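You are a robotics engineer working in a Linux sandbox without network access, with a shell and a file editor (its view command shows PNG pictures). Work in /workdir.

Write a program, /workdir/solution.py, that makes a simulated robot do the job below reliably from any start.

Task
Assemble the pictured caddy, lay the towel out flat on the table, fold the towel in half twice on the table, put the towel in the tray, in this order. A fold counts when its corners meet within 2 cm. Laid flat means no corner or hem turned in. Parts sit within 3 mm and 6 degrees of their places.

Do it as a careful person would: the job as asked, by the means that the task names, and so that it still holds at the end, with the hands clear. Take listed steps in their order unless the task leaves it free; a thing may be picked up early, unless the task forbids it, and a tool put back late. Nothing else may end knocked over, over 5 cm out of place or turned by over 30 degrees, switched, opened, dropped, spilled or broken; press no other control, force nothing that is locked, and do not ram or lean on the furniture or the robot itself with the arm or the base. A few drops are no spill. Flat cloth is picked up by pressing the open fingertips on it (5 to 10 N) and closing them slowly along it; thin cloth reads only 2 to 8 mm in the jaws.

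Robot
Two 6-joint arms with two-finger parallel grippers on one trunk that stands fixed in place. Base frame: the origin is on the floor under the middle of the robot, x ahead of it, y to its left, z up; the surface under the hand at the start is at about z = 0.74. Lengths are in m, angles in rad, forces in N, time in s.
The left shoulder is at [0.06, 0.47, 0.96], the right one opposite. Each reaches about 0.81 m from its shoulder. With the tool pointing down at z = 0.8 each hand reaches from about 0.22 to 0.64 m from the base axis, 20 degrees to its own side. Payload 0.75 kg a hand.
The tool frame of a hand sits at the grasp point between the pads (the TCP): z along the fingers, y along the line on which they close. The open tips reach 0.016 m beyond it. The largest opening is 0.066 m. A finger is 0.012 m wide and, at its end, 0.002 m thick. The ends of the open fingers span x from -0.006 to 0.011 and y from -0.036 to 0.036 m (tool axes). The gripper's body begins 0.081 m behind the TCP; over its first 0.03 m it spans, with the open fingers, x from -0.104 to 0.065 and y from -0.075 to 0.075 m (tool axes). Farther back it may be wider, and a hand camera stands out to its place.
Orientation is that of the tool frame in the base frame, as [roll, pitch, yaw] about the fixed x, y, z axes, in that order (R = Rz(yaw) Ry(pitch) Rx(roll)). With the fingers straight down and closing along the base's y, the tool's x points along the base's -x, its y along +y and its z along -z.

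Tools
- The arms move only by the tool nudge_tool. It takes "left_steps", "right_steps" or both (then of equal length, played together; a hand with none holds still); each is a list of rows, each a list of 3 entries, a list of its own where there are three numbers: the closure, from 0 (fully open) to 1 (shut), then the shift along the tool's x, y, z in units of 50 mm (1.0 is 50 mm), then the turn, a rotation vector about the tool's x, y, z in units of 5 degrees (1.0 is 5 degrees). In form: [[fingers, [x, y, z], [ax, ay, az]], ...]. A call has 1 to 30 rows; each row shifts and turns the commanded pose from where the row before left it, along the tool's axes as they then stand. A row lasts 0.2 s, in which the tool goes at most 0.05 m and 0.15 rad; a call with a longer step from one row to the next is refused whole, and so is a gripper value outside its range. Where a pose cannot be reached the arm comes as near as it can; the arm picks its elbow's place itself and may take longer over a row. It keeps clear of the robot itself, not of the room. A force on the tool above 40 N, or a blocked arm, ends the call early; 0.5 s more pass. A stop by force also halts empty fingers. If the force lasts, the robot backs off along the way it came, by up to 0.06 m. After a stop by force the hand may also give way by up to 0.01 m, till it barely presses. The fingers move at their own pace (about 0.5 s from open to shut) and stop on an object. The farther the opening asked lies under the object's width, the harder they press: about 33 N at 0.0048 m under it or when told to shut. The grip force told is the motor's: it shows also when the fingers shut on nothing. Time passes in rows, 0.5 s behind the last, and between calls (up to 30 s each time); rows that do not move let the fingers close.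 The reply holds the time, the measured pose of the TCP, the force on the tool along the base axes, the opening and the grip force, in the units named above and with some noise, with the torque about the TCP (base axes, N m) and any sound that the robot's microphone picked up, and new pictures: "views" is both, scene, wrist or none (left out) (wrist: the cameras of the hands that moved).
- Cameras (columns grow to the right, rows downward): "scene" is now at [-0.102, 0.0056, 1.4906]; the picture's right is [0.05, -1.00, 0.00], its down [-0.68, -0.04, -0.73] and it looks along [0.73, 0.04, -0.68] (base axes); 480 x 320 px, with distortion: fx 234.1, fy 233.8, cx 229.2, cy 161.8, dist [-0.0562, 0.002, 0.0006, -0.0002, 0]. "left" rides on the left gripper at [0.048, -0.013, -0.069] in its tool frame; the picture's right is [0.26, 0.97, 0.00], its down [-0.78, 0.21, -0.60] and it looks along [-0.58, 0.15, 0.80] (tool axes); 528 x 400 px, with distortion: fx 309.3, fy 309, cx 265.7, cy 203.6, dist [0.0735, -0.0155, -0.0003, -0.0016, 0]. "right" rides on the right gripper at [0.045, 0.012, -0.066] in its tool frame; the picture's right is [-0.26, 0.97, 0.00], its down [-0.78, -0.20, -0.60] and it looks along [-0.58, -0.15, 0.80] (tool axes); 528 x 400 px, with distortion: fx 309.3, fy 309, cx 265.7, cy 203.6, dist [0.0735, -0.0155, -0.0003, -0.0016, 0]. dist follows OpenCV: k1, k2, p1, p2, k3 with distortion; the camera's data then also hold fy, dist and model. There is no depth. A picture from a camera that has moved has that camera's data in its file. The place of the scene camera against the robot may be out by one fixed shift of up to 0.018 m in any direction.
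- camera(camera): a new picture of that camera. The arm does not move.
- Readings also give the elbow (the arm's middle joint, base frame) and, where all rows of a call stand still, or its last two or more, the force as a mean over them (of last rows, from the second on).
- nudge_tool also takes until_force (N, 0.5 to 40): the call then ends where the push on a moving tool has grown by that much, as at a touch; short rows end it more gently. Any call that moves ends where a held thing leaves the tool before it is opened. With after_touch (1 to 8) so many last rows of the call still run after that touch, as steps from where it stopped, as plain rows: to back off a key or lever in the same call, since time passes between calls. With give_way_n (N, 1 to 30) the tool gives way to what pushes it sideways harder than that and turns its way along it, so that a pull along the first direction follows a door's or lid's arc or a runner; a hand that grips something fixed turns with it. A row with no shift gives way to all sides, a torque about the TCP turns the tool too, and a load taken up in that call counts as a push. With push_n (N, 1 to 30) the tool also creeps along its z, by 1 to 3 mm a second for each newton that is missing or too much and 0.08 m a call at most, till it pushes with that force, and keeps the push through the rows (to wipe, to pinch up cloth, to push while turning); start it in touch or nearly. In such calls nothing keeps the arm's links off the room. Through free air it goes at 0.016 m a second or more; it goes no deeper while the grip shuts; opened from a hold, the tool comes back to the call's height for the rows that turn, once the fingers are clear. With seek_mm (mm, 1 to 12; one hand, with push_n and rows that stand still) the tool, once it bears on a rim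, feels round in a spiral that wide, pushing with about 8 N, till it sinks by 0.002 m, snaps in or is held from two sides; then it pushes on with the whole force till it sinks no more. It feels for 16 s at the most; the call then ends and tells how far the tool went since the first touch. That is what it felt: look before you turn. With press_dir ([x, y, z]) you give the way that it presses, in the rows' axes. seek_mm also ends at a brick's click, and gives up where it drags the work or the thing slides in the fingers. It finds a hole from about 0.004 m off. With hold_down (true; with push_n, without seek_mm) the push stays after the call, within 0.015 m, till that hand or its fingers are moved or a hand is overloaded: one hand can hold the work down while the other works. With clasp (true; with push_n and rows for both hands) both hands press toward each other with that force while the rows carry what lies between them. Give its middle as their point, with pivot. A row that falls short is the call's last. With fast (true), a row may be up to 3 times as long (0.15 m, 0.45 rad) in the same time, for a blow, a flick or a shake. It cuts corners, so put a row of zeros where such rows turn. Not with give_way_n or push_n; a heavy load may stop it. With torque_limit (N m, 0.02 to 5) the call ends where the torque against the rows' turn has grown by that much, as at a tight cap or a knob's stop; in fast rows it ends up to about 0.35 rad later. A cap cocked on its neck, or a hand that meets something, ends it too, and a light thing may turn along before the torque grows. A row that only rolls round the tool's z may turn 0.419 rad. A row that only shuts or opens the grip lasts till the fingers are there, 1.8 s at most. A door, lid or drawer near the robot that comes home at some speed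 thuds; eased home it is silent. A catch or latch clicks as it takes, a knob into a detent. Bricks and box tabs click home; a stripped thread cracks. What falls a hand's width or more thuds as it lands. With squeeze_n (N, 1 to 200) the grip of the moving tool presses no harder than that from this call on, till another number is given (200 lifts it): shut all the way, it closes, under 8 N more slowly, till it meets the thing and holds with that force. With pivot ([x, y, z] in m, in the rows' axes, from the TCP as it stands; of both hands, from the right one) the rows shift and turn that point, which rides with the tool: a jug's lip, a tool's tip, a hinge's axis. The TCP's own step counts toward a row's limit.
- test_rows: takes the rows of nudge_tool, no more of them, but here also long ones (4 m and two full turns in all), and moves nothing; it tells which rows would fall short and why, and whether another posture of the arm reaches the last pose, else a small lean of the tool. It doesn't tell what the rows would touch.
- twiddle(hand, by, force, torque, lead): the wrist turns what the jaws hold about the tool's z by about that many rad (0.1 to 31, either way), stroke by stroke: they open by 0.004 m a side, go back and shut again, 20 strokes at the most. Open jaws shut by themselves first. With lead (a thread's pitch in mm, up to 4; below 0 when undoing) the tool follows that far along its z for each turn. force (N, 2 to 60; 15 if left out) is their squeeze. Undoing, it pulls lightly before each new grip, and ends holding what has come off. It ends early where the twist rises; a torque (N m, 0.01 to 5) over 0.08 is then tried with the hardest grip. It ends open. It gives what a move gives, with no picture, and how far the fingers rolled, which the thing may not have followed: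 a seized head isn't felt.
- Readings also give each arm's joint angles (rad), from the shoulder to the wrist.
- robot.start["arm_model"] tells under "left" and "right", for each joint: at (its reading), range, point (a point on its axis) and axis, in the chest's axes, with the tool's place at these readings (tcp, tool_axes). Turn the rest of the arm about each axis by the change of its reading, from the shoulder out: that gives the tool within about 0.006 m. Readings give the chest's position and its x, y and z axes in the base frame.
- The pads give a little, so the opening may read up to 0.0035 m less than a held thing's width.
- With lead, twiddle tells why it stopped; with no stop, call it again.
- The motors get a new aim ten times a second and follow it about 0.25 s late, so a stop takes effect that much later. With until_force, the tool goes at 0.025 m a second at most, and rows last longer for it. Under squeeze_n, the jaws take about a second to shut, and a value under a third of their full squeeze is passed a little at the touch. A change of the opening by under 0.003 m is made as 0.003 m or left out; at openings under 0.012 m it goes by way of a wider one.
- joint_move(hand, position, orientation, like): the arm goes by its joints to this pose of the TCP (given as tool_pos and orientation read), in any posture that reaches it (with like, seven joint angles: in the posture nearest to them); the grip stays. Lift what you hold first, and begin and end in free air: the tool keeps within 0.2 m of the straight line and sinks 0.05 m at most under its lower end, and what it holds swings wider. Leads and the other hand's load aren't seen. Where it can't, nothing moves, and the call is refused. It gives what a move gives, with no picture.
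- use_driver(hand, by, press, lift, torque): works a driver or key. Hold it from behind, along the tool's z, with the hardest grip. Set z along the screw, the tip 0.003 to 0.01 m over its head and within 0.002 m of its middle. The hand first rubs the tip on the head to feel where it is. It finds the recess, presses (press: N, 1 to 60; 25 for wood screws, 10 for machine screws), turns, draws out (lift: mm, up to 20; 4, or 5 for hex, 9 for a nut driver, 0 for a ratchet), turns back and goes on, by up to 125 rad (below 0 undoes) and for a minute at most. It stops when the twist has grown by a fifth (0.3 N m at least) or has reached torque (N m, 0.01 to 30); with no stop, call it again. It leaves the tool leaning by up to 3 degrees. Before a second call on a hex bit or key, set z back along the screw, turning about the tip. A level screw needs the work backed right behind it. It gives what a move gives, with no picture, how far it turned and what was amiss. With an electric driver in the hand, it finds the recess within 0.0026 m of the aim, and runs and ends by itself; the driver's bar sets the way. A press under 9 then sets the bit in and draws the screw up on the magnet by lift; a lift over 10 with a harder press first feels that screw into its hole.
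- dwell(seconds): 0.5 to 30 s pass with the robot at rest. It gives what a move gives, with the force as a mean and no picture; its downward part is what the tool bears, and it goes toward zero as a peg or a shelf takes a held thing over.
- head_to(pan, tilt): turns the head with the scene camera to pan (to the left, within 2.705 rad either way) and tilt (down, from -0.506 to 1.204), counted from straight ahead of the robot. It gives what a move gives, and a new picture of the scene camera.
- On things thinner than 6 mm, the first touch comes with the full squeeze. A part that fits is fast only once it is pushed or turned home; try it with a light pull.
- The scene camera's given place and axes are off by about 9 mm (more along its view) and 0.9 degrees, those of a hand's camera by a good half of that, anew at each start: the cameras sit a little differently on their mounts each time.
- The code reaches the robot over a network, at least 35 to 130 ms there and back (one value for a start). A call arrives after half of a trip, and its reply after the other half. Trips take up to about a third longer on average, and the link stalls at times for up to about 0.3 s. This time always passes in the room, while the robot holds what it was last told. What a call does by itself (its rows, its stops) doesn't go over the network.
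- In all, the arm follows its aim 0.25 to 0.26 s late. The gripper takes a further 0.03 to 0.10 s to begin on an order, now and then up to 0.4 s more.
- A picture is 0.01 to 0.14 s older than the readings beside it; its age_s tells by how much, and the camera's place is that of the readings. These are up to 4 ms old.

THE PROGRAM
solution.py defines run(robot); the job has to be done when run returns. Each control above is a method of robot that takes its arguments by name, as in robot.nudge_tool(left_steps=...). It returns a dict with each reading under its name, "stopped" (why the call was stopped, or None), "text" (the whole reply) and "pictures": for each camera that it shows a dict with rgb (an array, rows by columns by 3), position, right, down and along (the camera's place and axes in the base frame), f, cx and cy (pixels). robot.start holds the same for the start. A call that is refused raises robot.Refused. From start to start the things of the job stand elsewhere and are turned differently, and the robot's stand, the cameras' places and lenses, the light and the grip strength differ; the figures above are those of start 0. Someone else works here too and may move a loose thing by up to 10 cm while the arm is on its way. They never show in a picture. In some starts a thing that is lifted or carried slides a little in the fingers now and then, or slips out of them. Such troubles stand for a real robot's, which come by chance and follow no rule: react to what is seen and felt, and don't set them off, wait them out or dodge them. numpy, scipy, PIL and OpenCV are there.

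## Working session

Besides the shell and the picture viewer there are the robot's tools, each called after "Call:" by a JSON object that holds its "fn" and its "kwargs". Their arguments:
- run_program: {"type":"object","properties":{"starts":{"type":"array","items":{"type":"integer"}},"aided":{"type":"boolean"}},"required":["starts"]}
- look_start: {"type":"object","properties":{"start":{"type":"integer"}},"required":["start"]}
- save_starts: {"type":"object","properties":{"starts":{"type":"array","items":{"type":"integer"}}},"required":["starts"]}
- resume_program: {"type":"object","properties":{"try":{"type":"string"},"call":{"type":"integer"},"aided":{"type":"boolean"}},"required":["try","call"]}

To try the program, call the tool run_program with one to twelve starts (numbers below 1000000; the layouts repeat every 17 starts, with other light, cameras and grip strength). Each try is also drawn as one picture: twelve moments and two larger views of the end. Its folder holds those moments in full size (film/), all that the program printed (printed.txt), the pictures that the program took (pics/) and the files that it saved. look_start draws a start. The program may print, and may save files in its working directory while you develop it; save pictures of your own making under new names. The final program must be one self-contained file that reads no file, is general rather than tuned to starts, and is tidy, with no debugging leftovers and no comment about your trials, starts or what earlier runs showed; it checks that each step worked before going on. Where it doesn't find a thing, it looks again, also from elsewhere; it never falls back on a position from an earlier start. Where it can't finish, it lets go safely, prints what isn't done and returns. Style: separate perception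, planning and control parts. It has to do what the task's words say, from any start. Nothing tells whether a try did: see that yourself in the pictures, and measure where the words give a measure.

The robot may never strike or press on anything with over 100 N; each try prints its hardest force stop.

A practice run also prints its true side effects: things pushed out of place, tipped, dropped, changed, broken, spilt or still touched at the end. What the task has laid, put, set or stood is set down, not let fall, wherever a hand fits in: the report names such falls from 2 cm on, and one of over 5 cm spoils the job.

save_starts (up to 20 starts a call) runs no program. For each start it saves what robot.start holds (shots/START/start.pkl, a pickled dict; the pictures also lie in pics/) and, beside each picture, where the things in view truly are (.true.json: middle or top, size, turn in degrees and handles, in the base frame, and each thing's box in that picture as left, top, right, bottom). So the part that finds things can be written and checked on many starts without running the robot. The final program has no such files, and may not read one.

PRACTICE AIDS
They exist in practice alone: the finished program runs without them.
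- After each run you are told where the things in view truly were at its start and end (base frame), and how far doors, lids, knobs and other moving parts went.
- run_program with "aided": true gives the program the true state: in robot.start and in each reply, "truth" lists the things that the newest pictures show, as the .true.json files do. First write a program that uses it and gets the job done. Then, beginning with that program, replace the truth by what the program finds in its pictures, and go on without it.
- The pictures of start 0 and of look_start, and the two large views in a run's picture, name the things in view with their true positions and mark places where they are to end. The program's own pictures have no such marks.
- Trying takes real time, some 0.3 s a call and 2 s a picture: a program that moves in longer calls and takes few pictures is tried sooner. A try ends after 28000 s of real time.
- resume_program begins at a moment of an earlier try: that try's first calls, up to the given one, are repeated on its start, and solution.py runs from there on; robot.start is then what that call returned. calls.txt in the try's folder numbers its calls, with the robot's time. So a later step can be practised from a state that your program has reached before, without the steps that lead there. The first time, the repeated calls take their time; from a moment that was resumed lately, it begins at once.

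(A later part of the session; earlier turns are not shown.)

```bash
cd /workdir; sed -n 265,320p src/54_towel.py; cat src/50_task.py; cat dev/wrap.py; cat dev/fake.py
```

```text
        across, run = 0.05, 0.34
        for _ in range(4):
            tail, outline = self.trail(self.lane.at(0.01, across), run)
            if length(tail.place - self.left.tips[:2]) < 0.22:
                return False
            with contextlib.suppress(Failure):
                self.take_tip(self.right, tail, outline)
                return True
            if self.right.tips[2] < TABLE + 0.2:
                self.withdraw([self.right])
            miss = np.clip([0.07, 0.06] - self.lane.local(tail.place), -0.04, 0.06)
            run, across = run + miss[0], across + miss[1]
        raise Failure("the towel's tail did not come within reach")

    def take_diagonal(self, tip, outline):
        """Takes one corner with the left hand and the opposite one with the right. The lowest
        point of a hanging towel is always a corner."""
        for _ in range(3):
            self.take_tip(self.left, tip, outline)
            if self.take_tail():
                return
            self.lay_down(self.left)
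            outline = self.survey()
            tip = outline.tip_toward(self.lane.yaw + np.pi)
        raise Failure("no corner of the towel was caught")

    def lay_diagonal(self, middle):
        """Lays the towel down doubled along its diagonal, so that its other two corners lie out as
        peaks. Returns the outline."""
        span, height = 0.47, 0.09
        far = min(0.28, self.farthest(middle - span / 2, height) - 0.03)
        self.carry_both(self.along([(0.12, 0.3), (0.0, 0.31), (0.1, 0.25), (far - 0.07, 0.17), (far, height)], middle, span))
        outline = self.outline()
        lack = 0.035 - self.lane.local(outline.tip_toward(self.lane.yaw + np.pi).place)[0]
        if lack > 0.01:
            self.carry_both(self.along([(far, height + 1.3 * lack), (far, height)], middle, span))
            outline = self.outline()
        return outline

    def upper_peak(self, outline):
        """Of the peaks of the doubled towel, the one that no cloth lies on."""
        hands = self.lane.local((self.left.tips + self.right.tips) / 2)
        sharp = outline.tips(0.07, 2.2)
        blunt = [tip for tip in outline.tips(0.14, 2.3) if all(length(tip.place - other.place) > 0.07 for other in sharp)]
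        peaks = [tip for tip in sharp + blunt if np.cos(tip.inward - self.lane.yaw) > 0.4
                 and self.lane.local(tip.place)[0] < hands[0] - 0.07 and abs(self.lane.local(tip.place)[1] - hands[1]) < 0.21]
        peaks = sorted(sorted(peaks, key=lambda tip: tip.place[0])[:2], key=lambda tip: -tip.place[1])
        if not peaks:
            raise Failure("the towel did not open along its diagonal")
        return peaks[0 if len(peaks) == 1 or uppermost_peak(outline, *peaks) else 1]

    def take_long_hem(self):
        """From the diagonal to a long hem: the hand that is nearer to the upper peak lets go and takes that."""
        self.facing = OUTWARD
        self.carry_both([[self.lane.at(0.2, 0.33, 0.4), self.lane.at(0.06, -0.01, 0.26)]], 0.2)
        middle = np.clip(0.25 - self.lane.frame[1, 3], 0.15, 0.2)
# ======================================================================================
# The task: getting to know the robot and the table
# ======================================================================================

def own_places(body, places):
    """Places on the table as seen from a body that stands on it."""
    return (places[..., :2] - body.place[:2]) @ rot_z(body.yaw)[:2, :2]


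class Workplace:
    """What is known about the table, and the means to learn it."""

    def __init__(self, rig):
        self.rig = rig
        self.tray = self.near_edge = self.left_edge = self.leaflet = None
        rig.left.model.floor = rig.right.model.floor = self.floor

    def rest(self, *arms, **changes):
        away = [arm for arm in arms if np.abs(arm.joints - resting_posture(arm.side)).max() > 0.1]
        if away:
            self.rig.play(*[arm.plan().swing(resting_posture(arm.side), 0.3, **changes) for arm in away])

    def covers(self, places):
        """Whether these places lie within the table's edges."""
        near, left = (own_places(edge, places)[..., 0] for edge in (self.near_edge, self.left_edge))
        return (near < -0.004) & (left < -0.007)

    def bare(self, places, margin=0.004):
        """Whether these places lie on the table, and by a margin beside the tray."""
        return self.covers(places) & ~self.in_tray(places, -margin)

    def in_tray(self, places, margin=0.0):
        return (np.abs(own_places(self.tray, places)) < TRAY_SIZE[:2] / 2 - margin).all(-1)

    def floor(self, places):
        """The heights that are safely above the table and the tray."""
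        return TABLE + np.where(self.in_tray(places, -0.035), TRAY_SIZE[2] + 0.004, 0.012)

    def follow_tray(self, view):
        """Finds the tray anew if a view shows that it has been moved."""
        with contextlib.suppress(Failure):
            tray = spot_tray([view])
            fit([view], [tray], [8, 5, 3, 2])
            if tray.support > 0.6 and (length(tray.place - self.tray.place) > 0.02 or abs(wrap(tray.yaw - self.tray.yaw)) > 0.08):
                self.tray = tray

    def survey(self, arm, targets, low, high, count):
        postures = survey_postures(arm.model, arm.camera.pose(), targets, low, high, count)
        views = [self.rig.play(arm.plan().swing(q), look=True)[0] for q in shortest_tour(arm.joints, postures)]
        self.rest(arm)
        return views

    def calibrate(self):
        """Learns the errors of both arms and all cameras, and where the fixed things stand."""
        self.rig.aim_head()
        for count in (9, 11, 13):
            with contextlib.suppress(Failure):
                return self.try_calibration(count)
        raise Failure("the tray and the table's edges were not found")

    def try_calibration(self, count):
        """Fits the fingers, the tray and the table's edges to so many views of each hand."""
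        rig, fingers = self.rig, []
        models = rig.left.model, rig.right.model
        unknowns = [unknown for model in models for unknown in model.unknowns]
        for unknown in unknowns + [rig.camera.mount]:
            unknown.value[:] = 0
        for arm in (rig.left, rig.right):
            view = arm.look()
            fingers += [Finger(view, 1), Finger(view, -1)]
            fit([view], fingers[-2:], [40, 30, 20, 12, 6, 4, 3], calibrate=[arm.model.mount])
        self.rest(rig.left, rig.right)
        overview = rig.look()
        self.tray = tray = spot_tray([overview])
        near, left = spot_table_edges([overview])
        middle, corner = tray.place, np.array([near.place[0] + 0.05, left.place[1] - 0.05, TABLE])
        views = self.survey(rig.left, [middle + [0, 0.03, 0], corner, middle + [-0.08, 0.08, 0]],
                            (0.22, middle[1] + 0.05, 0.99), (0.6, 0.45, 1.2), count)
        views += self.survey(rig.right, [middle, middle + [-0.08, -0.25, 0], middle + [-0.05, -0.12, 0]],
                             (0.25, middle[1] - 0.45, 0.99), (0.6, middle[1] + 0.05, 1.2), count)
        fit(views, [tray], [48, 40, 28], calibrate=[u for model in models for u in (model.offsets, model.stand)])
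        fit(views, [tray] + fingers, [18, 10, 6], calibrate=unknowns)
        fit(views, [near, left], [36, 24, 16])
        fit(views, [tray, near, left] + fingers, [14, 9, 6, 4, 3, 2, 2], calibrate=unknowns)
        landmarks = [body.fixed() for body in (tray, near, left)]
        scan([overview], landmarks, rig.camera.mount, 20)
        fit([overview], landmarks, [3, 2, 2], calibrate=[rig.camera.mount])
        self.landmarks = landmarks
        if min(body.support for body in (tray, near, left)) < 0.65 or min(body.support for body in landmarks) < 0.45:
            raise Failure("the views do not agree")
        self.near_edge, self.left_edge, self.leaflet = near, left, spot_leaflet(overview)
import pickle, time, traceback, os
np.set_printoptions(precision=4,suppress=True,linewidth=200)
def note(*a):
    with open('notes.txt','a') as f: print(*a,file=f)
LIMIT=[1e9,1e9]; T0=time.time()
class Log:
    def __init__(s,robot):
        s.r=robot; s.Refused=robot.Refused; s.start=robot.start; s.n=0; s.truth={}; s.f=open('log.pkl','wb'); s.put('start',{},robot.start)
    def put(s,n,k,r):
        pickle.dump((n,k,r),s.f); s.f.flush()
        for t in r.get('truth',[]): s.truth[t['name']]=t
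    def __getattr__(s,n):
        def f(**k):
            t=time.time(); r=getattr(s.r,n)(**k); r['wall']=time.time()-t; s.n+=1; s.put(n,k,r)
            if r.get('t',0)>LIMIT[0] or time.time()-T0>LIMIT[1]: raise RuntimeError('time limit')
            if r.get('stopped'): note('  stop #',s.n,r['stopped'][:70])
            return r
        return f
def guarded(fn):
    def run(robot):
        cv2.setNumThreads(1); t=time.time()
        try: fn(Log(robot))
        except Exception as e: note(traceback.format_exc()); print('EXC',repr(e)[:100])
        note('wall',round(time.time()-t),'cpu',round(time.process_time()))
    return run
def unknowns_of(rig): return rig.left.model.unknowns+rig.right.model.unknowns+[rig.camera.mount]
def save_state(w,key):
    rig=w.rig; pickle.dump(([u.value for u in unknowns_of(rig)],[b.pose() for b in (w.tray,w.near_edge,w.left_edge)],w.toMine,rig.camera.seat,rig.camera.wood),open(key,'wb'))
def load_state(w,key):
    rig=w.rig; vals,poses,w.toMine,rig.camera.seat,rig.camera.wood=pickle.load(open(key,'rb'))
    for u,v in zip(unknowns_of(rig),vals): u.value[:]=v
    w.tray,w.near_edge,w.left_edge=[Body(s,p) for s,p in zip((TRAY,TABLE_EDGE,TABLE_EDGE),poses)]
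def setup(robot,fresh=False):
    global W
    num=os.getcwd().split('start')[-1]; key='/workdir/dev/cache/h%s.pkl'%num; k0='/workdir/dev/cache/start_%s.pkl'%num; now=robot.start
    if now['t']>0: robot.start=pickle.load(open(k0,'rb'))
    else: pickle.dump(now,open(k0,'wb'))
    rig=Rig(robot); W=w=Workplace(rig); rig.reading.update(now); w.number=int(num)
    for a in (rig.left,rig.right): a.opening=0. if a.read('gripper_force')>3 or a.width<.001 else min(a.width+.0003,OPENING)
    if os.path.exists(key) and not fresh:
        if now['t']==0: rig.aim_head(); w.rest(rig.left,rig.right)
        load_state(w,key); w.leaflet=Body(LEAFLET,pickle.load(open(key+'l','rb'))) if os.path.exists(key+'l') else spot_leaflet(rig.look())
    else:
        w.calibrate(); note('cal',[round(b.support,2) for b in (w.tray,w.near_edge,w.left_edge)])
        R=rot_z(w.near_edge.yaw-np.pi); w.toMine=np.eye(4); t=robot.truth.get('tray') or robot.truth.get('towel tray')
        if t: w.toMine=pose(R,w.tray.place-R@point(t.get('centre') or t['top'],TABLE))
        save_state(w,key); pickle.dump(w.leaflet.pose(),open(key+'l','wb'))
    return rig,w
def corners(w,tag='',look=True):
    if 'towel' not in w.rig.robot.truth: return note(tag,'#',w.rig.robot.n)
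    if look: w.rig.look()
    t=w.rig.robot.truth['towel']; c=apply(w.toMine,t['own_corners'])
    note(tag,'#',w.rig.robot.n,'t',round(w.rig.reading['t']),((c-[0,0,TABLE])*1000).round().astype(int).tolist(),'open',t.get('lies_open'),'top',t['top_z'])
    return c
def after(owner,name,fn):
    old=owner[name] if isinstance(owner,dict) else getattr(owner,name)
    def new(*a,**k):
        r=old(*a,**k); fn(r,*a,**k); return r
    if isinstance(owner,dict): owner[name]=new
    else: setattr(owner,name,new)
mm=lambda x:np.round(np.array(x)*1000).astype(int).tolist()
# kinematic dry run: a robot that reaches every command exactly, to test planning code without the simulator
from d import *
import lib
OLD=Arm.joints,Arm.width,Arm.read
def dry(run,call=None):
    Arm.joints,Arm.width,Arm.read=OLD
    rig,V,T=load(run); w=rig.w; J={a:resting_posture(a.side) for a in (rig.left,rig.right)}
    Arm.joints=property(lambda s:J[s]); Arm.width=property(lambda s:max(.002,s.opening)); Arm.read=lambda s,n:np.array([0,0,20.])
    def play(*ms,look=False,**o):
        for m in ms:
            Q=np.array([s[0] for s in m.steps]); jump=np.abs(np.diff(Q,axis=0)).max()
            if jump>(.6 if o.get('fast') else .3): print('   jump',m.arm.side,round(jump,2),(i:=np.abs(np.diff(Q,axis=0)).max(1).argmax()),len(Q),Q[i].round(2),Q[i+1].round(2),fingertips(m.arm.model.tool(Q[i])))
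            J[m.arm],m.arm.opening,m.arm.press=m.steps[-1]
        rig.time+=max(len(m.steps) for m in ms)*.2+1
        return [None]*len(ms)
    def grip(arms,op,rows,**o):
        for a in arms: a.opening=op
    rig.play=play; rig.grip=grip; rig.time=0; rig.J=J; rig.look=lambda:None
    return rig,w
class Rect:
    "stands for an outline: a rectangle"
    def __init__(s,c): s.c=np.array(c)[:,:2]; s.poly=np.float32(s.c*1000)
    def border(s,inner,inward):
        P=inner[:2]+np.arange(.02,-.07,-.001)[:,None]*heading(inward)[:2]; k=[i for i,p in enumerate(P) if cv2.pointPolygonTest(s.poly,tuple(p*1000),False)>0]
        return P[k[-1]] if k else inner[:2]
    def corner(s,near,*a): return s.c[np.linalg.norm(s.c-near[:2],axis=1).argmin()]
    area=.1
def sheet(lane,a0,a1,c0,c1):
    class S: pass
    s=S(); s.corners=np.array([lane.at(*p)[:2] for p in ((a0,c1),(a0,c0),(a1,c0),(a1,c1))]); s.yaw=lane.yaw; s.sides=np.array([c1-c0,a1-a0]*2); s.axis=lane.yaw+np.pi/2*(c1-c0>a1-a0); s.outline=Rect(s.corners); return s
def rect(lane,a0,c0,deep,wide,yaw=0):
    s=sheet(lane,0,deep,0,wide); o=lane.at(a0,c0)[:2]; s.corners=o+(s.corners-lane.at(0,0)[:2])@rot_z(yaw)[:2,:2].T; s.yaw+=yaw; s.axis+=yaw; s.outline=Rect(s.corners); return s
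if __name__=='__main__':
    for n in (sys.argv[1:] or (0,1,2,3,4,5,8,16)):
        rig,w=dry(sorted(glob.glob(f'/workdir/runs/0[2-4]?_start{n}'))[-1].split('/')[-1]); S=Spreading(w); F=Folding(w); L,R=rig.left,rig.right; lane=S.lane; print('==',n)
        cur=[None]; Arm.width=property(lambda s:max(.0045,s.opening))
        def closely(s,poses):
            rig.play(*[a.plan().swing(backed_off(a.model,T,.12),.25,opening=OPENING) for a,T in poses.items()]); return [cur[0]]*len(poses)
        TowelHands.look_closely=closely; lib.Outline=lambda *a:None; lib.far_corners=lambda o,g,y:g+[0,.02]; lib.left_out=lambda *a:False; Arm.look=lambda s:None; lib.Sheet=lambda o:rect(lane,*(lane.local(R.tips)-[.03,.047]),.468,.165,0); TowelHands.outline=TowelHands.survey=lambda s:cur[0]
        lib.Hem=lambda o,y:type('H',(),{'corners':o.c[:2].copy()})
        if not hasattr(lib,'_so'):
            lib._so=lib.smooth_out
            def so(rig,arms,o): print('      wipe',[next((way for way in (WIPE, 0.018, 0.01,0) if feasible(wiping, arm, way * o)), None) for arm in arms]); lib._so(rig,arms,o)
            lib.smooth_out=so
        def step(name,f):
            t=rig.time
            try: f(); print('  ',name,'ok',round(rig.time-t),[(lane.local(a.tips).round(3).tolist(),round(np.degrees(np.arccos(min(1,-a.tool[2,2]))))) for a in (L,R)])
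            except Failure as e: print('  ',name,'FAIL',e)
        def rest():
            w.rest(L,R); L.opening=R.opening=OPENING
        s=sheet(lane,.06,.3,0,.468); cur[0]=s.outline
        step('side',lambda:S.take_near_side(s.outline,HEM_BITES)); step('fling',lambda:S.fling_flat(S.hang(True))); rest()
        S.take_near_side(s.outline,HEM_BITES); step('hem',lambda:S.turn_hem_in(S.hang(False))); rest()
        step('slide',lambda:S.slide_corner(L,lane.at(.004,.49))); rest(); step('slideR',lambda:S.slide_corner(R,lane.at(.004,0))); rest()
        for a in (R,): rig.play(a.plan().swing(a.plan().reach(point(w.tray.place,TABLE+.03)+[-.08,.07,0],pointing_down(0)),opening=0)); step('laydown',lambda:S.lay_down(a)); rest()
        s=sheet(lane,.045,.375,0,.468); cur[0]=s.outline; step('fold1',lambda:F.fold_sheet(s)); rest()
        s=sheet(lane,.045,.21,0,.468); step('turn',lambda:F.turn_strip(s))
        c=lane.local(R.tips)[1]-.047
        a0=lane.local(R.tips)[0]-.03; rest(); s=rect(lane,a0,c,.468,.165,.05); cur[0]=s.outline; step('fold2',lambda:F.fold_strip(s))
        far=lane.local(R.tips)[0]; s=sheet(lane,far-.234,far,c,c+.165); rest(); cur[0]=s.outline; home=w.tray.place; g=F.handy_place()
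        print('    tray',home.round(3),round(w.tray.yaw,2),'shift',(g-home).round(3),'gap',round(min(lane.local(s.corners[1])[1]-lane.local(p+g-home)[1] for p in apply(w.tray.pose(),TRAY.solids[0])),3))
        def moved(s): rest(); w.tray=Body(TRAY,pose(rot_z(w.tray.yaw),G[0]))
        G=[g]; Folding.survey=moved; step('trayL',lambda:F.move_tray(g)); G=[home]; step('trayR',lambda:F.move_tray(home)); G=[g]; F.move_tray(g); del Folding.survey
        step('tray',lambda:F.put_in_tray(s)); print('     in tray',[apply(inverse(w.tray.pose()),a.tips).round(3) for a in (L,R)]); rest()
```

```bash
cd /workdir; cat src/30_planning.py src/32_lane.py src/40_control.py
```

```text
# ======================================================================================
# Planning: postures from which to look and to grasp
# ======================================================================================

def feasible(plan, *arguments):
    """Whether a planning function finds what it is asked for."""
    with contextlib.suppress(Failure):
        return plan(*arguments) is not None
    return False


def resting_posture(side):
    """Folded back over the arm's own stand, out of the scene camera's view of the work."""
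    return np.array([0.45 if side == "left" else -0.6, -0.75, 1.85, 0.0, 1.75, 0.0])


def gaze(eye_in_tool, eye, target, roll):
    """A tool pose whose camera stands at `eye` and shows the target in the part of its picture
    that the fingers leave free. With roll 0 the fingers close across the base's x axis."""
    sight = unit(eye_in_tool[:3, :3] @ [0.0, -0.33, 1.0])
    start = pointing_down(roll)
    wanted = unit(np.asarray(target) - eye)
    axis = np.cross(start @ sight, wanted)
    rotation = turn(unit(axis) * np.arctan2(length(axis), start @ sight @ wanted)) @ start
    return pose(rotation, eye - rotation @ eye_in_tool[:3, 3])


def clear_of_stand(joints):
    """Whether the fingers and the gripper keep their distance from the plate and the post under the shoulder."""
    x, y, z = apply(forward(joints), [[0, 0, -0.01], [-0.02, 0, -0.125]]).T
    plate = np.hypot(np.maximum(x - 0.067, 0), np.maximum(z + 0.177, 0))
    post = np.hypot(np.maximum(np.hypot(x, y) - 0.04, 0), np.maximum(z + 0.08, 0))
    return (np.minimum(plate, post) > [0.122, 0.157]).all()


def comfortable(joints):
    """Whether a posture exists and keeps the wrist away from its singular and end positions."""
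    return joints is not None and joints[4] > 0.3 and abs(joints[3]) < 1.5 and abs(joints[5]) < 2.7 and clear_of_stand(joints)


def survey_postures(model, eye_in_tool, targets, low, high, count):
    """Postures, as different as can be, that look at the targets from within a box."""
    random = np.random.default_rng(0)
    found = []
    for attempt in range(1500):
        which = attempt % len(targets)
        eye = random.uniform(low, high)
        sight = targets[which] - eye
        tool = gaze(eye_in_tool, eye, targets[which], random.uniform(-2.4, 2.4))
        joints = model.solve(tool)
        steep = -sight[2] > 0.6 * length(sight)
        if comfortable(joints) and abs(joints[5]) < 1.7 and steep and tool[2, 2] < -0.5:
            found.append((which, joints))
    chosen = []
    for turn_number in range(count):
        options = [q for which, q in found if which == turn_number % len(targets)] or [q for _, q in found]
        if not options:
            raise Failure("no posture from which to look")
        weights = np.array([1.5, 1.5, 1.5, 1.0, 1.0, 0.6])
        chosen.append(max(options, key=lambda q: min((length((q - c) * weights) for c in chosen), default=0)))
    return chosen


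def viewing(model, eye_in_tool, target, start):
    """The posture nearest to `start` from which the hand's camera looks down on a place as steeply as it can."""
    homeward = unit(point(model.shoulder[:2, 3] - target[:2], 0))
    for back in np.arange(0, 0.3, 0.02):
        postures = [model.solve(gaze(eye_in_tool, target + back * homeward + 0.19 * UP, target, roll)) for roll in np.linspace(-2, 2, 9)]
        if postures := [joints for joints in postures if comfortable(joints) and stretch(joints) < 0.595]:
            return min(postures, key=lambda joints: length(joints - start))
    raise Failure("no posture from which to look")


def shortest_tour(start, postures):
    """The postures in an order that always goes on to the nearest."""
    postures, tour = list(postures), [start]
    while postures:
        tour.append(postures.pop(int(np.argmin([length(q - tour[-1]) for q in postures]))))
    return tour[1:]


FINGER_ENDS = np.array([[-0.003, 0, FINGER_TIP], [0.009, 0, FINGER_TIP]])
HOUSING = np.array(list(itertools.product(np.linspace(-0.104, 0.065, 5), np.linspace(-0.075, 0.075, 5), (-0.081, -0.111))))


def fingertips(tool):
    """The place between the fingertips, at the height of their lowest end."""
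    ends = apply(tool, FINGER_ENDS)
    return point(ends.mean(0), ends[:, 2].min())


def clears(model, tool):
    """Whether the gripper's body stays above what stands on the table."""
    corners = apply(tool, HOUSING)
    return (corners[:, 2] > model.floor(corners)).all()


def usable(model, tool):
    return comfortable(model.solve(tool)) and clears(model, tool)


def stretch(joints):
    return length(links(joints)[1][1])


def upright_yaw(tool):
    """The yaw that the tool has once its fingers are swung straight down."""
    axis = np.cross(tool[:3, 2], -UP)
    return bearing(-turn(unit(axis) * np.arctan2(length(axis), -tool[2, 2])) @ tool[:3, 0])


SCOOP = 3.4  # how many times as steep a sweeping hand gets as it shuts


def pinch_pose(model, options, z=TABLE, tilt=0.0, sweep=0.0, like=None, least_lean=-0.75):
    """The easiest pose with the fingertips on the level z, for one of the options (cost, place,
    heading from the outer to the inner finger). `tilt` lowers the outer finger, `sweep` is
    the way that the hand goes as it shuts; the yaw stays within a quarter turn of `like`."""
    found = []
    for cost, place, axis in options:
        for yaw, lean in itertools.product((axis + np.pi / 2, axis - np.pi / 2), np.arange(least_lean, 0.96, 0.05)):
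            if like is not None and abs(wrap(yaw - like)) > np.pi / 2:
                continue
            level, tipping = pointing_down(yaw, lean, yaw), -tilt * heading(axis + np.pi / 2)
            tool = standing(point(place, z), turn(tipping) @ level)
            ends = [standing(point(place, z) + sweep * heading(axis), turn(steeper * tipping) @ level)
                    for steeper in np.linspace(1, SCOOP, 4 if sweep else 1)]
            if all(usable(model, each) for each in (tool, shifted(tool, 0.04 * UP), ends[0])):
                joints, cramped = model.solve(tool), sum(not usable(model, end) for end in ends[1:])
                found.append((cost + abs(lean) + 0.15 * abs(joints[5]) + 12 * max(0, stretch(joints) - 0.57) + 0.2 * cramped, tool))
    if not found:
        raise Failure("a place on the towel is out of reach")
    return min(found, key=lambda entry: entry[0])[1]


def standing(place, rotation):
    """The tool pose that has the fingertips at a place."""
    return pose(rotation, place - fingertips(pose(rotation)))


def backed_off(model, tool, distance):
    """A posture from which the hand's camera sees the place of the fingertips of a pose."""
    for back in (distance, 0.75 * distance, 0.5 * distance):
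        joints = model.solve(tool @ pose(position=(back / 3, 0, -back)))
        if comfortable(joints):
            return joints
    return model.solve(shifted(tool, 0.04 * UP))


def swerves(axis, widest):
    """Headings round a wanted one, each with a cost that grows with its distance from it."""
    return [(2 * abs(swerve), axis + swerve) for swerve in widest * np.linspace(-1, 1, 9)]


def reaching(model, place, rotation, near=None, relaxed=0.585):
    """A posture with the fingertips at a place, for which the tool leans outward from the given
    rotation no more than it takes to keep the wrist within `relaxed` of the shoulder. Near the
    table the hand also turns its slim side down."""
    outward, posture = bearing(place - model.shoulder[:3, 3]), None
    spare = np.clip(wrap(outward - upright_yaw(pose(rotation))), -0.6, 0.6)
    for lean in np.arange(0, 1.9, 0.02):
        tools = (standing(place, turn(lean * heading(outward - np.pi / 2)) @ rot_z(share * spare) @ rotation)
                 for share in np.linspace(0, 1, 7))
        tool = next((tool for tool in tools if clears(model, tool)), None)
        joints = None if tool is None else model.solve(tool, near)
        if joints is not None and joints[4] > 0.2:
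            posture = joints
            if stretch(joints) < relaxed:
                break
    return posture
# ======================================================================================
# Planning: where on the table the towel is worked on
# ======================================================================================

class Lane:
    """The free table left of the tray. Its frame lies on the table's near edge and on the lane's
    right border; places in it are given as (ahead, across, height)."""

    def __init__(self, near_edge, left_edge, tray):
        corner = crossing((near_edge.place[:2], near_edge.pose()[:2, 1]), (left_edge.place[:2], left_edge.pose()[:2, 1]))
        table = pose(rot_z(near_edge.yaw - np.pi), point(corner, TABLE))
        free = -apply(inverse(table) @ tray.pose(), TRAY.solids[0])[:, 1].max()
        self.width = min(free - 0.03, max(0.505, corner[1] - 0.02))
        self.frame = table @ pose(position=(0, -self.width, 0))
        self.yaw = bearing(self.frame[:3, 0])
        self.chart = Chart((corner[0] - 0.04, corner[1] - 0.95), (corner[0] + 0.7, corner[1] + 0.04), 0.002)

    def at(self, ahead, across, height=0.0):
        return apply(self.frame, [ahead, across, height])

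    def local(self, place):
        return apply(inverse(self.frame), point(place, TABLE))[:2]
# ======================================================================================
# Control: moving the soft arms exactly, gripping, taking pictures
# ======================================================================================

ROW_TIME = 0.2
FRICTION = np.array([3.3, 17.0, 9.0, 3.5, 4.3, 4.5]) * 1e-3    # how far each joint trails its command
COMPLIANCE = np.array([2.1, 2.4, 1.1, 3.5, 3.5, 3.5]) * 1e-3   # rad that a joint gives per N m


def sag(joints, force):
    """How far the joints give under the arm's weight and a force on the tool."""
    axes, pivots = joint_axes(joints)
    (_, _, tool), (elbow, wrist, tcp) = links(joints)
    loads = [(elbow / 2, -11.0 * UP, 2), ((elbow + wrist) / 2, -12.4 * UP, 3),
             (wrist + 0.08 * tool[:, 2], -11.0 * UP, 6), (tcp, force, 6)]
    torques = np.zeros(6)
    for place, load, carried_by in loads:
        torques[:carried_by] += (np.cross(place - pivots, load) * axes).sum(1)[:carried_by]
    return COMPLIANCE * torques


class Motion:
    """A planned run of one arm: for each row the joint angles, opening and force of pressing."""

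    def __init__(self, arm):
        self.arm = arm
        self.steps = [(arm.joints, arm.opening, arm.press)]

    @property
    def tool(self):
        return self.arm.model.tool(self.steps[-1][0])

    def add(self, path, opening=None, press=None):
        _, old_opening, old_press = self.steps[-1]
        opening = old_opening if opening is None else opening
        press = old_press if press is None else press
        for share, joints in zip(np.linspace(0, 1, len(path) + 1)[1:], path):
            self.steps.append((joints, old_opening + share * (opening - old_opening),
                               old_press + share * (press - old_press)))
        return self

    def rows_to(self, target, speed):
        distance, angle = separation(self.tool, target)
        return max(1, int(np.ceil(max(distance / speed, angle / 0.6) / ROW_TIME)))

    def line(self, target, speed=0.15, rows=None, **changes):
        """Goes on to a pose along a straight line."""
        start, path = self.tool, [self.steps[-1][0]]
        rows = rows or self.rows_to(target, speed)
        for share in np.linspace(0, 1, rows + 1)[1:]:
            joints = self.arm.model.solve(blend(start, target, share), path[-1])
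            if joints is None:
                raise Failure(f"the {self.arm.side} arm cannot reach {target[:3, 3].round(2)}")
            path.append(joints)
        return self.add(path[1:], **changes)

    def shift(self, shift, speed=0.15, **options):
        return self.line(shifted(self.tool, shift), speed, **options)

    def swing(self, joints, speed=0.2, **changes):
        """Goes on to a posture by turning all joints evenly."""
        start = self.steps[-1][0]
        tools = [forward(q) for q in np.linspace(start, joints, 9)]
        distance, angle = np.sum([separation(a, b) for a, b in zip(tools, tools[1:])], 0)
        rows = int(np.ceil(max(distance / speed, angle / 0.6, np.abs(joints - start).max() / 0.9, 0.01) / ROW_TIME))
        return self.add(np.linspace(start, joints, rows + 1)[1:], **changes)

    def reach(self, place, rotation, near=None, **options):
        joints = reaching(self.arm.model, place, rotation, near, **options)
        if joints is None:
            raise Failure(f"the {self.arm.side} arm cannot reach {place.round(2)}")
        return joints

    def turn_to(self, place, rotation):
        """The angle through which the tool turns on its way to a place."""
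        return separation(self.tool, self.arm.model.tool(self.reach(place, rotation)))[1]

    def carry(self, place, rows, rotation):
        """Takes the fingertips straight to a place and the tool as near to a rotation as it gets there."""
        start, end, path = self.tool, self.arm.model.tool(self.reach(place, rotation)), [self.steps[-1][0]]
        for share in np.linspace(0, 1, rows + 1)[1:]:
            between = fingertips(start) + share * (place - fingertips(start))
            path.append(self.reach(between, blend(start, end, share)[:3, :3], path[-1], relaxed=FULL_STRETCH))
        return self.add(path[1:])

    def goto(self, tool, speed=0.25, **changes):
        """Swings to the posture for a pose."""
        joints = self.arm.model.solve(tool)
        if joints is None:
            raise Failure(f"the {self.arm.side} arm cannot reach {tool[:3, 3].round(2)}")
        return self.swing(joints, speed, **changes)

    def wait(self, rows, **changes):
        return self.add([self.steps[-1][0]] * rows, **changes)

    def commands(self):
        """Poses to command, which lead the planned ones by the joints' friction and sag."""
        commands = []
        for (before, _, _), (joints, opening, press) in zip(self.steps, self.steps[1:]):
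            loaded = sag(joints, press * UP)
            effort = joints - before + np.clip(sag(joints, 0 * UP) - loaded, -5e-4, 5e-4)
            lead = FRICTION * np.clip(effort / 5e-4, -1, 1)
            commands.append((self.arm.model.shoulder @ forward(joints + lead - loaded), opening))
        return commands


class Arm:
    """One arm with its gripper and camera."""

    def __init__(self, rig, side):
        self.rig, self.side = rig, side
        self.model = ArmModel(side)
        self.camera = Camera(rig.reading["pictures"][side], self.model, self.joints, self.width)
        self.opening, self.press = OPENING, 0.0
        self.command = None

    def read(self, name):
        return np.array(self.rig.reading[f"{self.side}_{name}"], float)

    @property
    def joints(self):
        stated = pose(Rotation.from_euler("xyz", self.read("orientation")).as_matrix(), self.read("tool_pos"))
        angles = self.read("joint angles")[[0, 1, 3, 4, 5, 6]]
        if self.side == "left":
            angles *= [-1, 1, 1, -1, 1, -1]
        exact = backward(inverse(self.model.shoulder) @ stated, angles, 0.605)
        return angles if exact is None or np.abs(exact - angles).max() > 0.05 else exact

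    @property
    def tool(self):
        return self.model.tool(self.joints)

    @property
    def width(self):
        return float(self.read("grip_width"))

    @property
    def tips(self):
        return fingertips(self.tool)

    @property
    def holds(self):
        return bool(self.opening == 0 and self.width > 0.001)

    def plan(self):
        return Motion(self)

    def take_over(self):
        """Makes the commanded pose known by commanding the pose at which the arm stands."""
        joints = self.joints
        self.command = self.model.shoulder @ forward(joints - sag(joints, 0 * UP))
        angles = Rotation.from_matrix(self.command[:3, :3]).as_euler("xyz")
        self.rig.call("joint_move", hand=self.side, position=self.command[:3, 3].tolist(),
                      orientation=angles.tolist(), like=self.read("joint angles").tolist())

    def row(self, command, opening):
        step = inverse(self.command) @ command
        rotation = turn_vector(step[:3, :3])
        self.command = self.command @ pose(turn(rotation), step[:3, 3])
        return [float(np.clip(1 - opening / OPENING, 0, 1)), (step[:3, 3] / 0.05).tolist(),
                (rotation / np.radians(5)).tolist()]

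    def settle(self, target, tolerance=0.0007):
        """Corrects what is left of the way to a pose."""
        for _ in range(3):
            distance, angle = separation(self.tool, target)
            if distance < tolerance and angle < 15 * tolerance:
                return
            self.rig.play(self.plan().line(target, 0.05))

    def land(self, target, tolerance=0.0006, axes=(1, 1, 0)):
        """Comes straight down to a pose again and again, each time allowing for the last miss along
        some axes, till it is met."""
        aim = target
        for _ in range(4):
            error = (self.tool - target)[:3, 3] * axes
            if length(error) < tolerance:
                return
            aim = shifted(aim, -np.clip(error, -0.004, 0.004))
            self.rig.play(self.plan().shift(0.005 * UP, rows=2).line(shifted(aim, 0.005 * UP), rows=2).line(aim, rows=3))

    def view(self, picture):
        return View(self.camera, picture, self.joints, self.width)

    def look(self):
        return self.view(self.rig.call("camera", camera=self.side)["pictures"][self.side])


class Rig:
    """The robot: both arms and the scene camera."""

    def __init__(self, robot):
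        self.robot = robot
        self.reading = dict(robot.start)
        self.camera = Camera(self.reading["pictures"]["scene"])
        self.left, self.right = Arm(self, "left"), Arm(self, "right")

    def call(self, tool, **arguments):
        try:
            reply = getattr(self.robot, tool)(**arguments)
        except self.robot.Refused as refusal:
            raise Failure(f"{tool} was refused: {refusal}") from refusal
        self.reading.update(reply)
        return reply

    def look(self):
        return View(self.camera, self.call("camera", camera="scene")["pictures"]["scene"])

    def aim_head(self):
        self.camera = Camera(self.call("head_to", pan=0.0, tilt=0.85)["pictures"]["scene"])

    def grip(self, arms, opening, rows, **options):
        """Opens or shuts the fingers evenly over some rows, while the arms keep still."""
        steps = {}
        for arm in arms:
            openings = np.linspace(max(arm.opening, arm.width), opening, rows + 1)[1:].clip(0, OPENING)
            steps[f"{arm.side}_steps"] = [[1 - float(each) / OPENING, [0, 0, 0], [0, 0, 0]] for each in openings]
            arm.opening = opening
        if self.call("nudge_tool", **steps, **options)["stopped"]:
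            self.call("nudge_tool", **{side: own[-1:] for side, own in steps.items()}, **options)
            for arm in arms:
                arm.command, arm.press = None, 0.0

    def play(self, *motions, look=False, **options):
        """Runs the motions of one or both arms together; with `look`, returns their views."""
        count = max(len(motion.steps) for motion in motions)
        tracks = []
        for motion in motions:
            if motion.arm.command is None:
                motion.arm.take_over()
            commands = motion.wait(count + 1 - len(motion.steps)).commands()
            tracks.append(commands[:-1] + commands[-2:-1] * 2 + commands[-1:])
        rows = {motion.arm: [] for motion in motions}
        for aims in zip(*tracks):
            starts = [arm.command for arm in rows]
            gaps = np.array([separation(start, aim) for start, (aim, _) in zip(starts, aims)])
            parts = max(1, int(np.ceil((gaps / [0.049, 0.147]).max() / (3 if options.get("fast") else 1))))
            for part in range(1, parts + 1):
                for arm, start, (aim, opening) in zip(rows, starts, aims):
                    rows[arm].append(arm.row(blend(start, aim, part / parts), opening))
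        for motion in motions:
            _, motion.arm.opening, motion.arm.press = motion.steps[-1]
        total = len(rows[motions[0].arm])
        for first in range(0, total, 30):
            steps = {f"{arm.side}_steps": own[first:first + 30] for arm, own in rows.items()}
            if look and first + 30 >= total:
                options["views"] = "wrist"
            reply = self.call("nudge_tool", **steps, **options)
            if reply["stopped"] or "out of reach" in reply["text"]:
                for arm in rows:
                    arm.command, arm.press = None, 0.0
                raise Stopped(f"a move ended early: {reply['stopped'] or 'it fell short'}")
        return [arm.view(reply["pictures"][arm.side]) for arm in rows] if look else None
```

```bash
cd /workdir; cat src/24_cloth.py src/00_head.py
```

```text
# ======================================================================================
# Perception: the towel
# ======================================================================================

CLOTH = TABLE + 0.002  # height of flat cloth
TOWEL_LENGTH, TOWEL_WIDTH = 0.468, 0.33


def redness(view):
    """Above 0 on the towel's red checks, however the light is tinted."""
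    return view.tones[..., 0] - view.tones[..., 1] * WHITE[0] / WHITE[1] - 0.14


def clothness(view, chart, bare):
    """0 on the wood, 1 on the towel, whose red and white checks are both bluer than the wood.
    Both levels are taken from where the view shows the bare cells of a chart."""
    blue = view.tones[..., 1] / WHITE[1]
    levels, count = chart.merge([view], [blue], CLOTH)
    seen, checks = bare & (count > 0), shrunk(chart.merge([view], [redness(view)], CLOTH)[0] > 0, 1)
    cloth = levels[seen & ~checks & grown(checks & seen, round(0.008 / chart.cell))]
    cloth = max(np.median(cloth), 0.65) if len(cloth) else 1.0
    wood = levels[seen & (levels < cloth - 0.4)]
    wood = np.median(wood) if len(wood) else cloth - 0.8
    return np.clip((blue - wood) / (cloth - wood), 0, 1)


def fit_line(points):
    """A point on the best line through the points, its direction and their scatter round it."""
    middle = points.mean(0)
    _, spread, axes = np.linalg.svd(points - middle, full_matrices=False)
    return middle, axes[0] * np.sign(axes[0] @ (points[-1] - points[0])), spread[1] / np.sqrt(len(points))


def crossing(first, second):
    """Where two lines, each a point and a direction, meet."""
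    steps = np.linalg.lstsq(np.column_stack([first[1], -second[1]]), second[0] - first[0], rcond=None)[0]
    return first[0] + steps[0] * first[1]


class Tip:
    """A point of the towel's outline, with the heading from it into the cloth and the directions
    of its two flanks."""

    def __init__(self, contour, index, reach):
        sides = [contour[(index + way * np.arange(reach // 6, reach)) % len(contour)] for way in (1, -1)]
        lines = [fit_line(side) for side in sides]
        self.place = contour[index]
        self.bluntness = length(crossing(*lines) - self.place)
        if self.bluntness < 0.006:
            self.place = crossing(*lines)
        self.inward = bearing(lines[0][1] + lines[1][1])
        self.angle = float(np.arccos(np.clip(lines[0][1] @ lines[1][1], -1, 1)))
        self.roughness = max(line[2] for line in lines)

    def inside(self, depth):
        return self.place + depth * heading(self.inward)[:2]


class Outline:
    """The towel's outline on a chart of the table, as far as the views show it."""

    STEP = 0.001  # distance between the points of the contour

    def __init__(self, views, chart, table):
        """`table` tells which places lie on the table, and at which of them it is bare."""
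        top, bare = table.covers(chart.xy), table.bare(chart.xy)
        for eye in map(View.eye, views):
            bare &= ~table.in_tray(chart.xy + (eye[:2] - chart.xy) * TRAY_SIZE[2] / (eye[2] - TABLE), -0.004)
        share, count = chart.merge(views, [clothness(view, chart, bare) for view in views], CLOTH, least=True)
        self.red = chart.merge(views, [redness(view) for view in views], CLOTH)[0]
        self.chart, self.known = chart, (count > 0) & bare
        checks = shrunk(self.red > 0, 1) & top
        red = grown(checks, round(0.054 / chart.cell))
        beyond_sheen = grown(shrunk(share > 0.78, round(0.002 / chart.cell)), round(0.006 / chart.cell))
        cloth = np.where(self.known, red, shrunk(red, round(0.05 / chart.cell))) & top & beyond_sheen & (share > 0.5)
        cloth |= grown(checks, 1) & grown(cloth, round(0.012 / chart.cell)) & top
        found, labels = cv2.connectedComponents(np.uint8(cloth))
        red_areas = np.bincount(labels[self.red > 0], minlength=found + 1)[1:] * chart.cell**2
        if red_areas.max() < 0.0001:
            raise Failure("the towel is not in view")
        self.mask = labels == 1 + red_areas.argmax()
        border = max(cv2.findContours(np.uint8(self.mask), cv2.RETR_EXTERNAL, cv2.CHAIN_APPROX_NONE)[0], key=len)
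        border = gaussian_filter1d(np.float32(chart.places(border[:, 0])), 1.0, axis=0, mode="wrap")
        self.area = cv2.contourArea(border)
        closed = np.vstack([border, border[:1]])
        run = np.r_[0, np.cumsum(np.linalg.norm(np.diff(closed, axis=0), axis=1))]
        self.contour = np.stack([np.interp(np.arange(0, run[-1], self.STEP), run, c) for c in closed.T], -1)
        self.sure = lookup(shrunk(np.pad(self.known, 1), 2)[1:-1, 1:-1], chart.cells(self.contour))

    def tip_at(self, index, reach=0.035):
        return Tip(self.contour, index, round(reach / self.STEP))

    def tips(self, reach=0.035, widest=2.2):
        """The points at which the outline turns outward through less than the angle `widest`."""
        count, steps = len(self.contour), round(reach / self.STEP)
        ahead, behind = (unit(np.roll(self.contour, way * steps * 2 // 3, 0) - self.contour) for way in (-1, 1))
        angles = np.arccos(np.clip((ahead * behind).sum(1), -1, 1))
        convex = lookup(self.mask, self.chart.cells(self.contour + unit(ahead + behind) * reach / 4))
        angles[~convex] = np.pi
        sharpest = angles == minimum_filter1d(angles, steps, mode="wrap")
        sure = minimum_filter1d(self.sure, steps, mode="wrap")
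        return [self.tip_at(i, reach) for i in range(count) if sharpest[i] and sure[i] and angles[i] < widest]

    def tip_toward(self, outward, near=None, within=0.06):
        """The point of the outline that lies farthest along a heading, of those near a place."""
        usable = np.ones(len(self.contour), bool)
        if near is not None:
            usable = self.sure & (np.linalg.norm(self.contour - near[:2], axis=1) < within)
        if not usable.any():
            raise Failure("the towel is not where it was seen")
        return self.tip_at(np.where(usable, self.contour @ heading(outward)[:2], -np.inf).argmax(), 0.04)

    def border(self, inner, inward):
        """Where the line through a place with the heading `inward` comes onto the cloth."""
        places = inner[:2] + np.arange(0.02, -0.07, -self.STEP / 2)[:, None] * heading(inward)[:2]
        covered = np.flatnonzero(lookup(self.mask, self.chart.cells(places)))
        return places[covered[-1]] if len(covered) else inner[:2]

    def edge_points(self, middle, outward, half_length, within=0.035):
        """Points of the edge that faces `outward` and passes near `middle`, over `half_length` to either side."""
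        ahead, across = heading(outward)[:2], heading(outward + np.pi / 2)[:2]
        offsets = self.contour - middle[:2]
        close, points = np.abs(offsets @ ahead) < within, []
        for station in np.arange(-half_length, half_length, 0.003):
            column = np.flatnonzero(close & (np.abs(offsets @ across - station) < 0.0015))
            if len(column) and self.sure[index := column[(offsets[column] @ ahead).argmax()]]:
                points.append(self.contour[index])
        return points

    def corner(self, near, outward, sideways):
        """Where the two edges that face these headings would meet if the corner lay quite flat."""
        first, second = heading(outward)[:2], heading(sideways)[:2]
        tip = self.tip_toward(bearing(first + second), near).place
        with contextlib.suppress(Failure):
            corner = crossing(fit_edge(self.edge_points(tip - 0.05 * second, outward, 0.03)),
                              fit_edge(self.edge_points(tip - 0.045 * first, sideways, 0.025)))
            if length(corner - tip) < 0.025:
                return corner
        return tip

    def stripes(self, region, angle):
        """How clearly the checks in a region run along and across a heading."""
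        inner = np.float32(shrunk(self.mask, 3))
        red = self.red - cv2.GaussianBlur(self.red * inner, (0, 0), 10) / (cv2.GaussianBlur(inner, (0, 0), 10) + 1e-3)
        region, energy = np.float32(region) * inner, 0.0
        for way in (angle, angle + np.pi / 2):
            kernel, step = np.zeros((35, 35), np.float32), np.round(17 * heading(way)[1::-1]).astype(int)
            cv2.line(kernel, 17 - step, 17 + step, 1)
            along, share = (cv2.filter2D(image, -1, kernel / kernel.sum()) for image in (red * region, region))
            energy += (along[share > 0.9]**2).sum() / ((share > 0.9).sum() + 1)
        return energy


def fit_edge(points):
    """The line through most of the points."""
    if len(points := np.array(points)) < 8:
        raise Failure("an edge of the towel is hidden")
    line = fit_line(points)
    for _ in range(3):
        distances = np.abs((points - line[0]) @ [line[1][1], -line[1][0]])
        line = fit_line(points[distances <= max(np.percentile(distances, 70), 0.002)])
    return line


def far_corners(outlines, guesses, yaw):
    """The left and right end of the edge that faces a heading, from outlines that show parts of it.
    One of the ends may be hidden."""
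    ahead, width = heading(yaw)[:2], length(guesses[0] - guesses[1])

    def edge(*where):
        return fit_edge([place for outline in outlines for place in outline.edge_points(*where, 0.05)])

    leftward, spots = unit(guesses[0] - guesses[1]), []
    for side, guess in zip((1, -1), guesses):
        with contextlib.suppress(Failure):
            spots.append(edge(guess - side * 0.045 * leftward, yaw, 0.035))
    if not spots:
        raise Failure("the towel's far side is hidden")
    leftward = unit(spots[0][0] - spots[1][0]) if len(spots) == 2 else unit(leftward + spots[0][1] * np.sign(spots[0][1] @ leftward))
    far_side, middles = (spots[0][0], leftward), []
    for side, guess in zip((1, -1), guesses):
        with contextlib.suppress(Failure):
            beside = edge(crossing(far_side, (guess, ahead)) - 0.04 * ahead, yaw + side * np.pi / 2, 0.028)[0]
            middles.append(far_side[0] + ((beside - far_side[0]) @ leftward - side * width / 2) * leftward)
    if not middles:
        raise Failure("the towel's far corners are hidden")
    return np.mean(middles, 0) + np.outer([1, -1], leftward) * width / 2


def left_out(view, table):
    """Whether a hand's picture shows cloth on the table just behind the finger that is nearer to the robot."""
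    tool = view.tool()
    tips, outward, across = fingertips(tool), -np.sign(tool[0, 1]) * unit(tool[:2, 1]), unit(tool[:2, 0])
    places = [[point(tips[:2] + out * outward + side * across, CLOTH + 0.002) for out in np.arange(0.006, 0.0125, 0.002)]
              for side in np.arange(-0.004, 0.005, 0.002)]
    chart, pixels = Chart(tips - 0.12, tips + 0.12, 0.002), view.project(np.array(places))
    cloth = sample(np.float32(clothness(view, chart, table.bare(chart.xy))), pixels) > 0.5
    return (cloth & lookup(view.clear, pixels)).mean() > 0.35


class Sheet:
    """The towel seen as a quadrangle. Its corners are in the order near left, near right, far
    right, far left; `axis` is the heading of its longer sides, and `flaw` the farthest that the
    outline lies from the quadrangle's sides."""

    def __init__(self, outline):
        contour = outline.contour
        box = cv2.boxPoints(cv2.minAreaRect(np.float32(contour))).astype(float)
        box = np.array(sorted(box, key=lambda corner: (bearing(corner - box.mean(0)) - np.pi / 2) % (2 * np.pi)))
        sides = unit(np.roll(box, -1, 0) - box)
        self.tips = [outline.tip_toward(bearing(outward)) for outward in np.roll(sides, 1, 0) - sides]
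        self.corners = np.array([outline.corner(tip.place, bearing(before), bearing(-after))
                                 for tip, before, after in zip(self.tips, np.roll(sides, 1, 0), sides)])
        self.sides = np.linalg.norm(np.roll(self.corners, -1, 0) - self.corners, axis=1)
        self.yaw = bearing(self.corners[[0, 3]].mean(0) - self.corners[[1, 2]].mean(0)) - np.pi / 2
        self.axis = self.yaw + np.pi / 2 * (self.sides[::2].sum() > self.sides[1::2].sum())
        polygon = np.float32(self.corners * 1000)
        self.flaw = max(abs(cv2.pointPolygonTest(polygon, tuple(p * 1000), True)) for p in contour[::4]) / 1000
        self.outline = outline

    def measures(self, across, ahead, tolerance=0.028):
        """Whether it is a rectangle of about this size."""
        return np.abs(self.sides - [across, ahead] * 2).max() < tolerance and self.flaw < tolerance

    @property
    def flat(self):
        """Whether it is the whole towel, with no corner or hem turned in."""
        return (self.measures(TOWEL_LENGTH, TOWEL_WIDTH, 0.019) and (self.sides > [TOWEL_LENGTH - 0.013, TOWEL_WIDTH - 0.013] * 2).all()
                and all(abs(tip.angle - np.pi / 2) < 0.45 and tip.bluntness < 0.0115 for tip in self.tips))


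class Hem:
    """The near side of a towel that is spread out somehow: its left and right corner, and how far
    it strays from a straight line between them."""

    def __init__(self, outline, yaw):
        self.tips = [outline.tip_toward(yaw + side * 2.4) for side in (1, -1)]
        self.corners = np.array([tip.place for tip in self.tips])
        self.length = length(self.corners[0] - self.corners[1])
        across = unit(self.corners[0] - self.corners[1])
        stations, depths = ((outline.contour - self.corners[1]) @ way for way in (across, [across[1], -across[0]]))
        samples = np.arange(0.015, max(self.length - 0.01, 0.06), 0.01)
        edge = [depths.min(where=np.abs(stations - station) < 0.005, initial=0.5) for station in samples]
        self.waviness = float(np.ptp(edge - np.polyval(np.polyfit(samples, edge, 2), samples)))

    @property
    def neat(self):
        return (abs(self.length - TOWEL_LENGTH) < 0.03 and self.waviness < 0.015
                and all(abs(tip.angle - np.pi / 2) < 0.55 for tip in self.tips))


def uppermost_peak(outline, left, right):
    """Whether of two peaks of a towel that lies doubled along its diagonal the left one belongs
    to the upper layer: where the layers overlap, the checks then run along its hem."""
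    way = np.sign(np.cos(left.inward))
    hems = left.inward - way * left.angle / 2, right.inward + way * right.angle / 2
    notch = crossing((left.place, heading(hems[0])[:2]), (right.place, heading(hems[1])[:2]))
    offsets = outline.chart.xy - notch
    overlap = ((offsets @ heading(hems[0] + way * np.pi / 2)[:2] > 0) & (offsets @ heading(hems[1] - way * np.pi / 2)[:2] > 0)
               & (np.linalg.norm(offsets, axis=2) < 0.16))
    return outline.stripes(overlap, hems[0]) > outline.stripes(overlap, hems[1])
"""Assemble the sink caddy, lay the towel flat, fold it twice and put it in the tray.

The program has five parts: geometry, perception, planning, control and the task itself.
All poses are 4 x 4 matrices in the base frame; lengths are in m, angles in rad.
"""
import collections
import contextlib
import itertools

import cv2
import numpy as np
from scipy.ndimage import gaussian_filter1d, minimum_filter1d
from scipy.spatial.transform import Rotation

TABLE = 0.74        # height of the table top
FINGER_TIP = 0.016  # from the TCP to the ends of the fingers
OPENING = 0.066     # largest opening of a gripper
UP = np.array([0.0, 0.0, 1.0])


class Failure(Exception):
    """A step of the job did not work."""


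class Stopped(Failure):
    """A move ended early."""


def report(failure):
    print("trying again:", failure)
```

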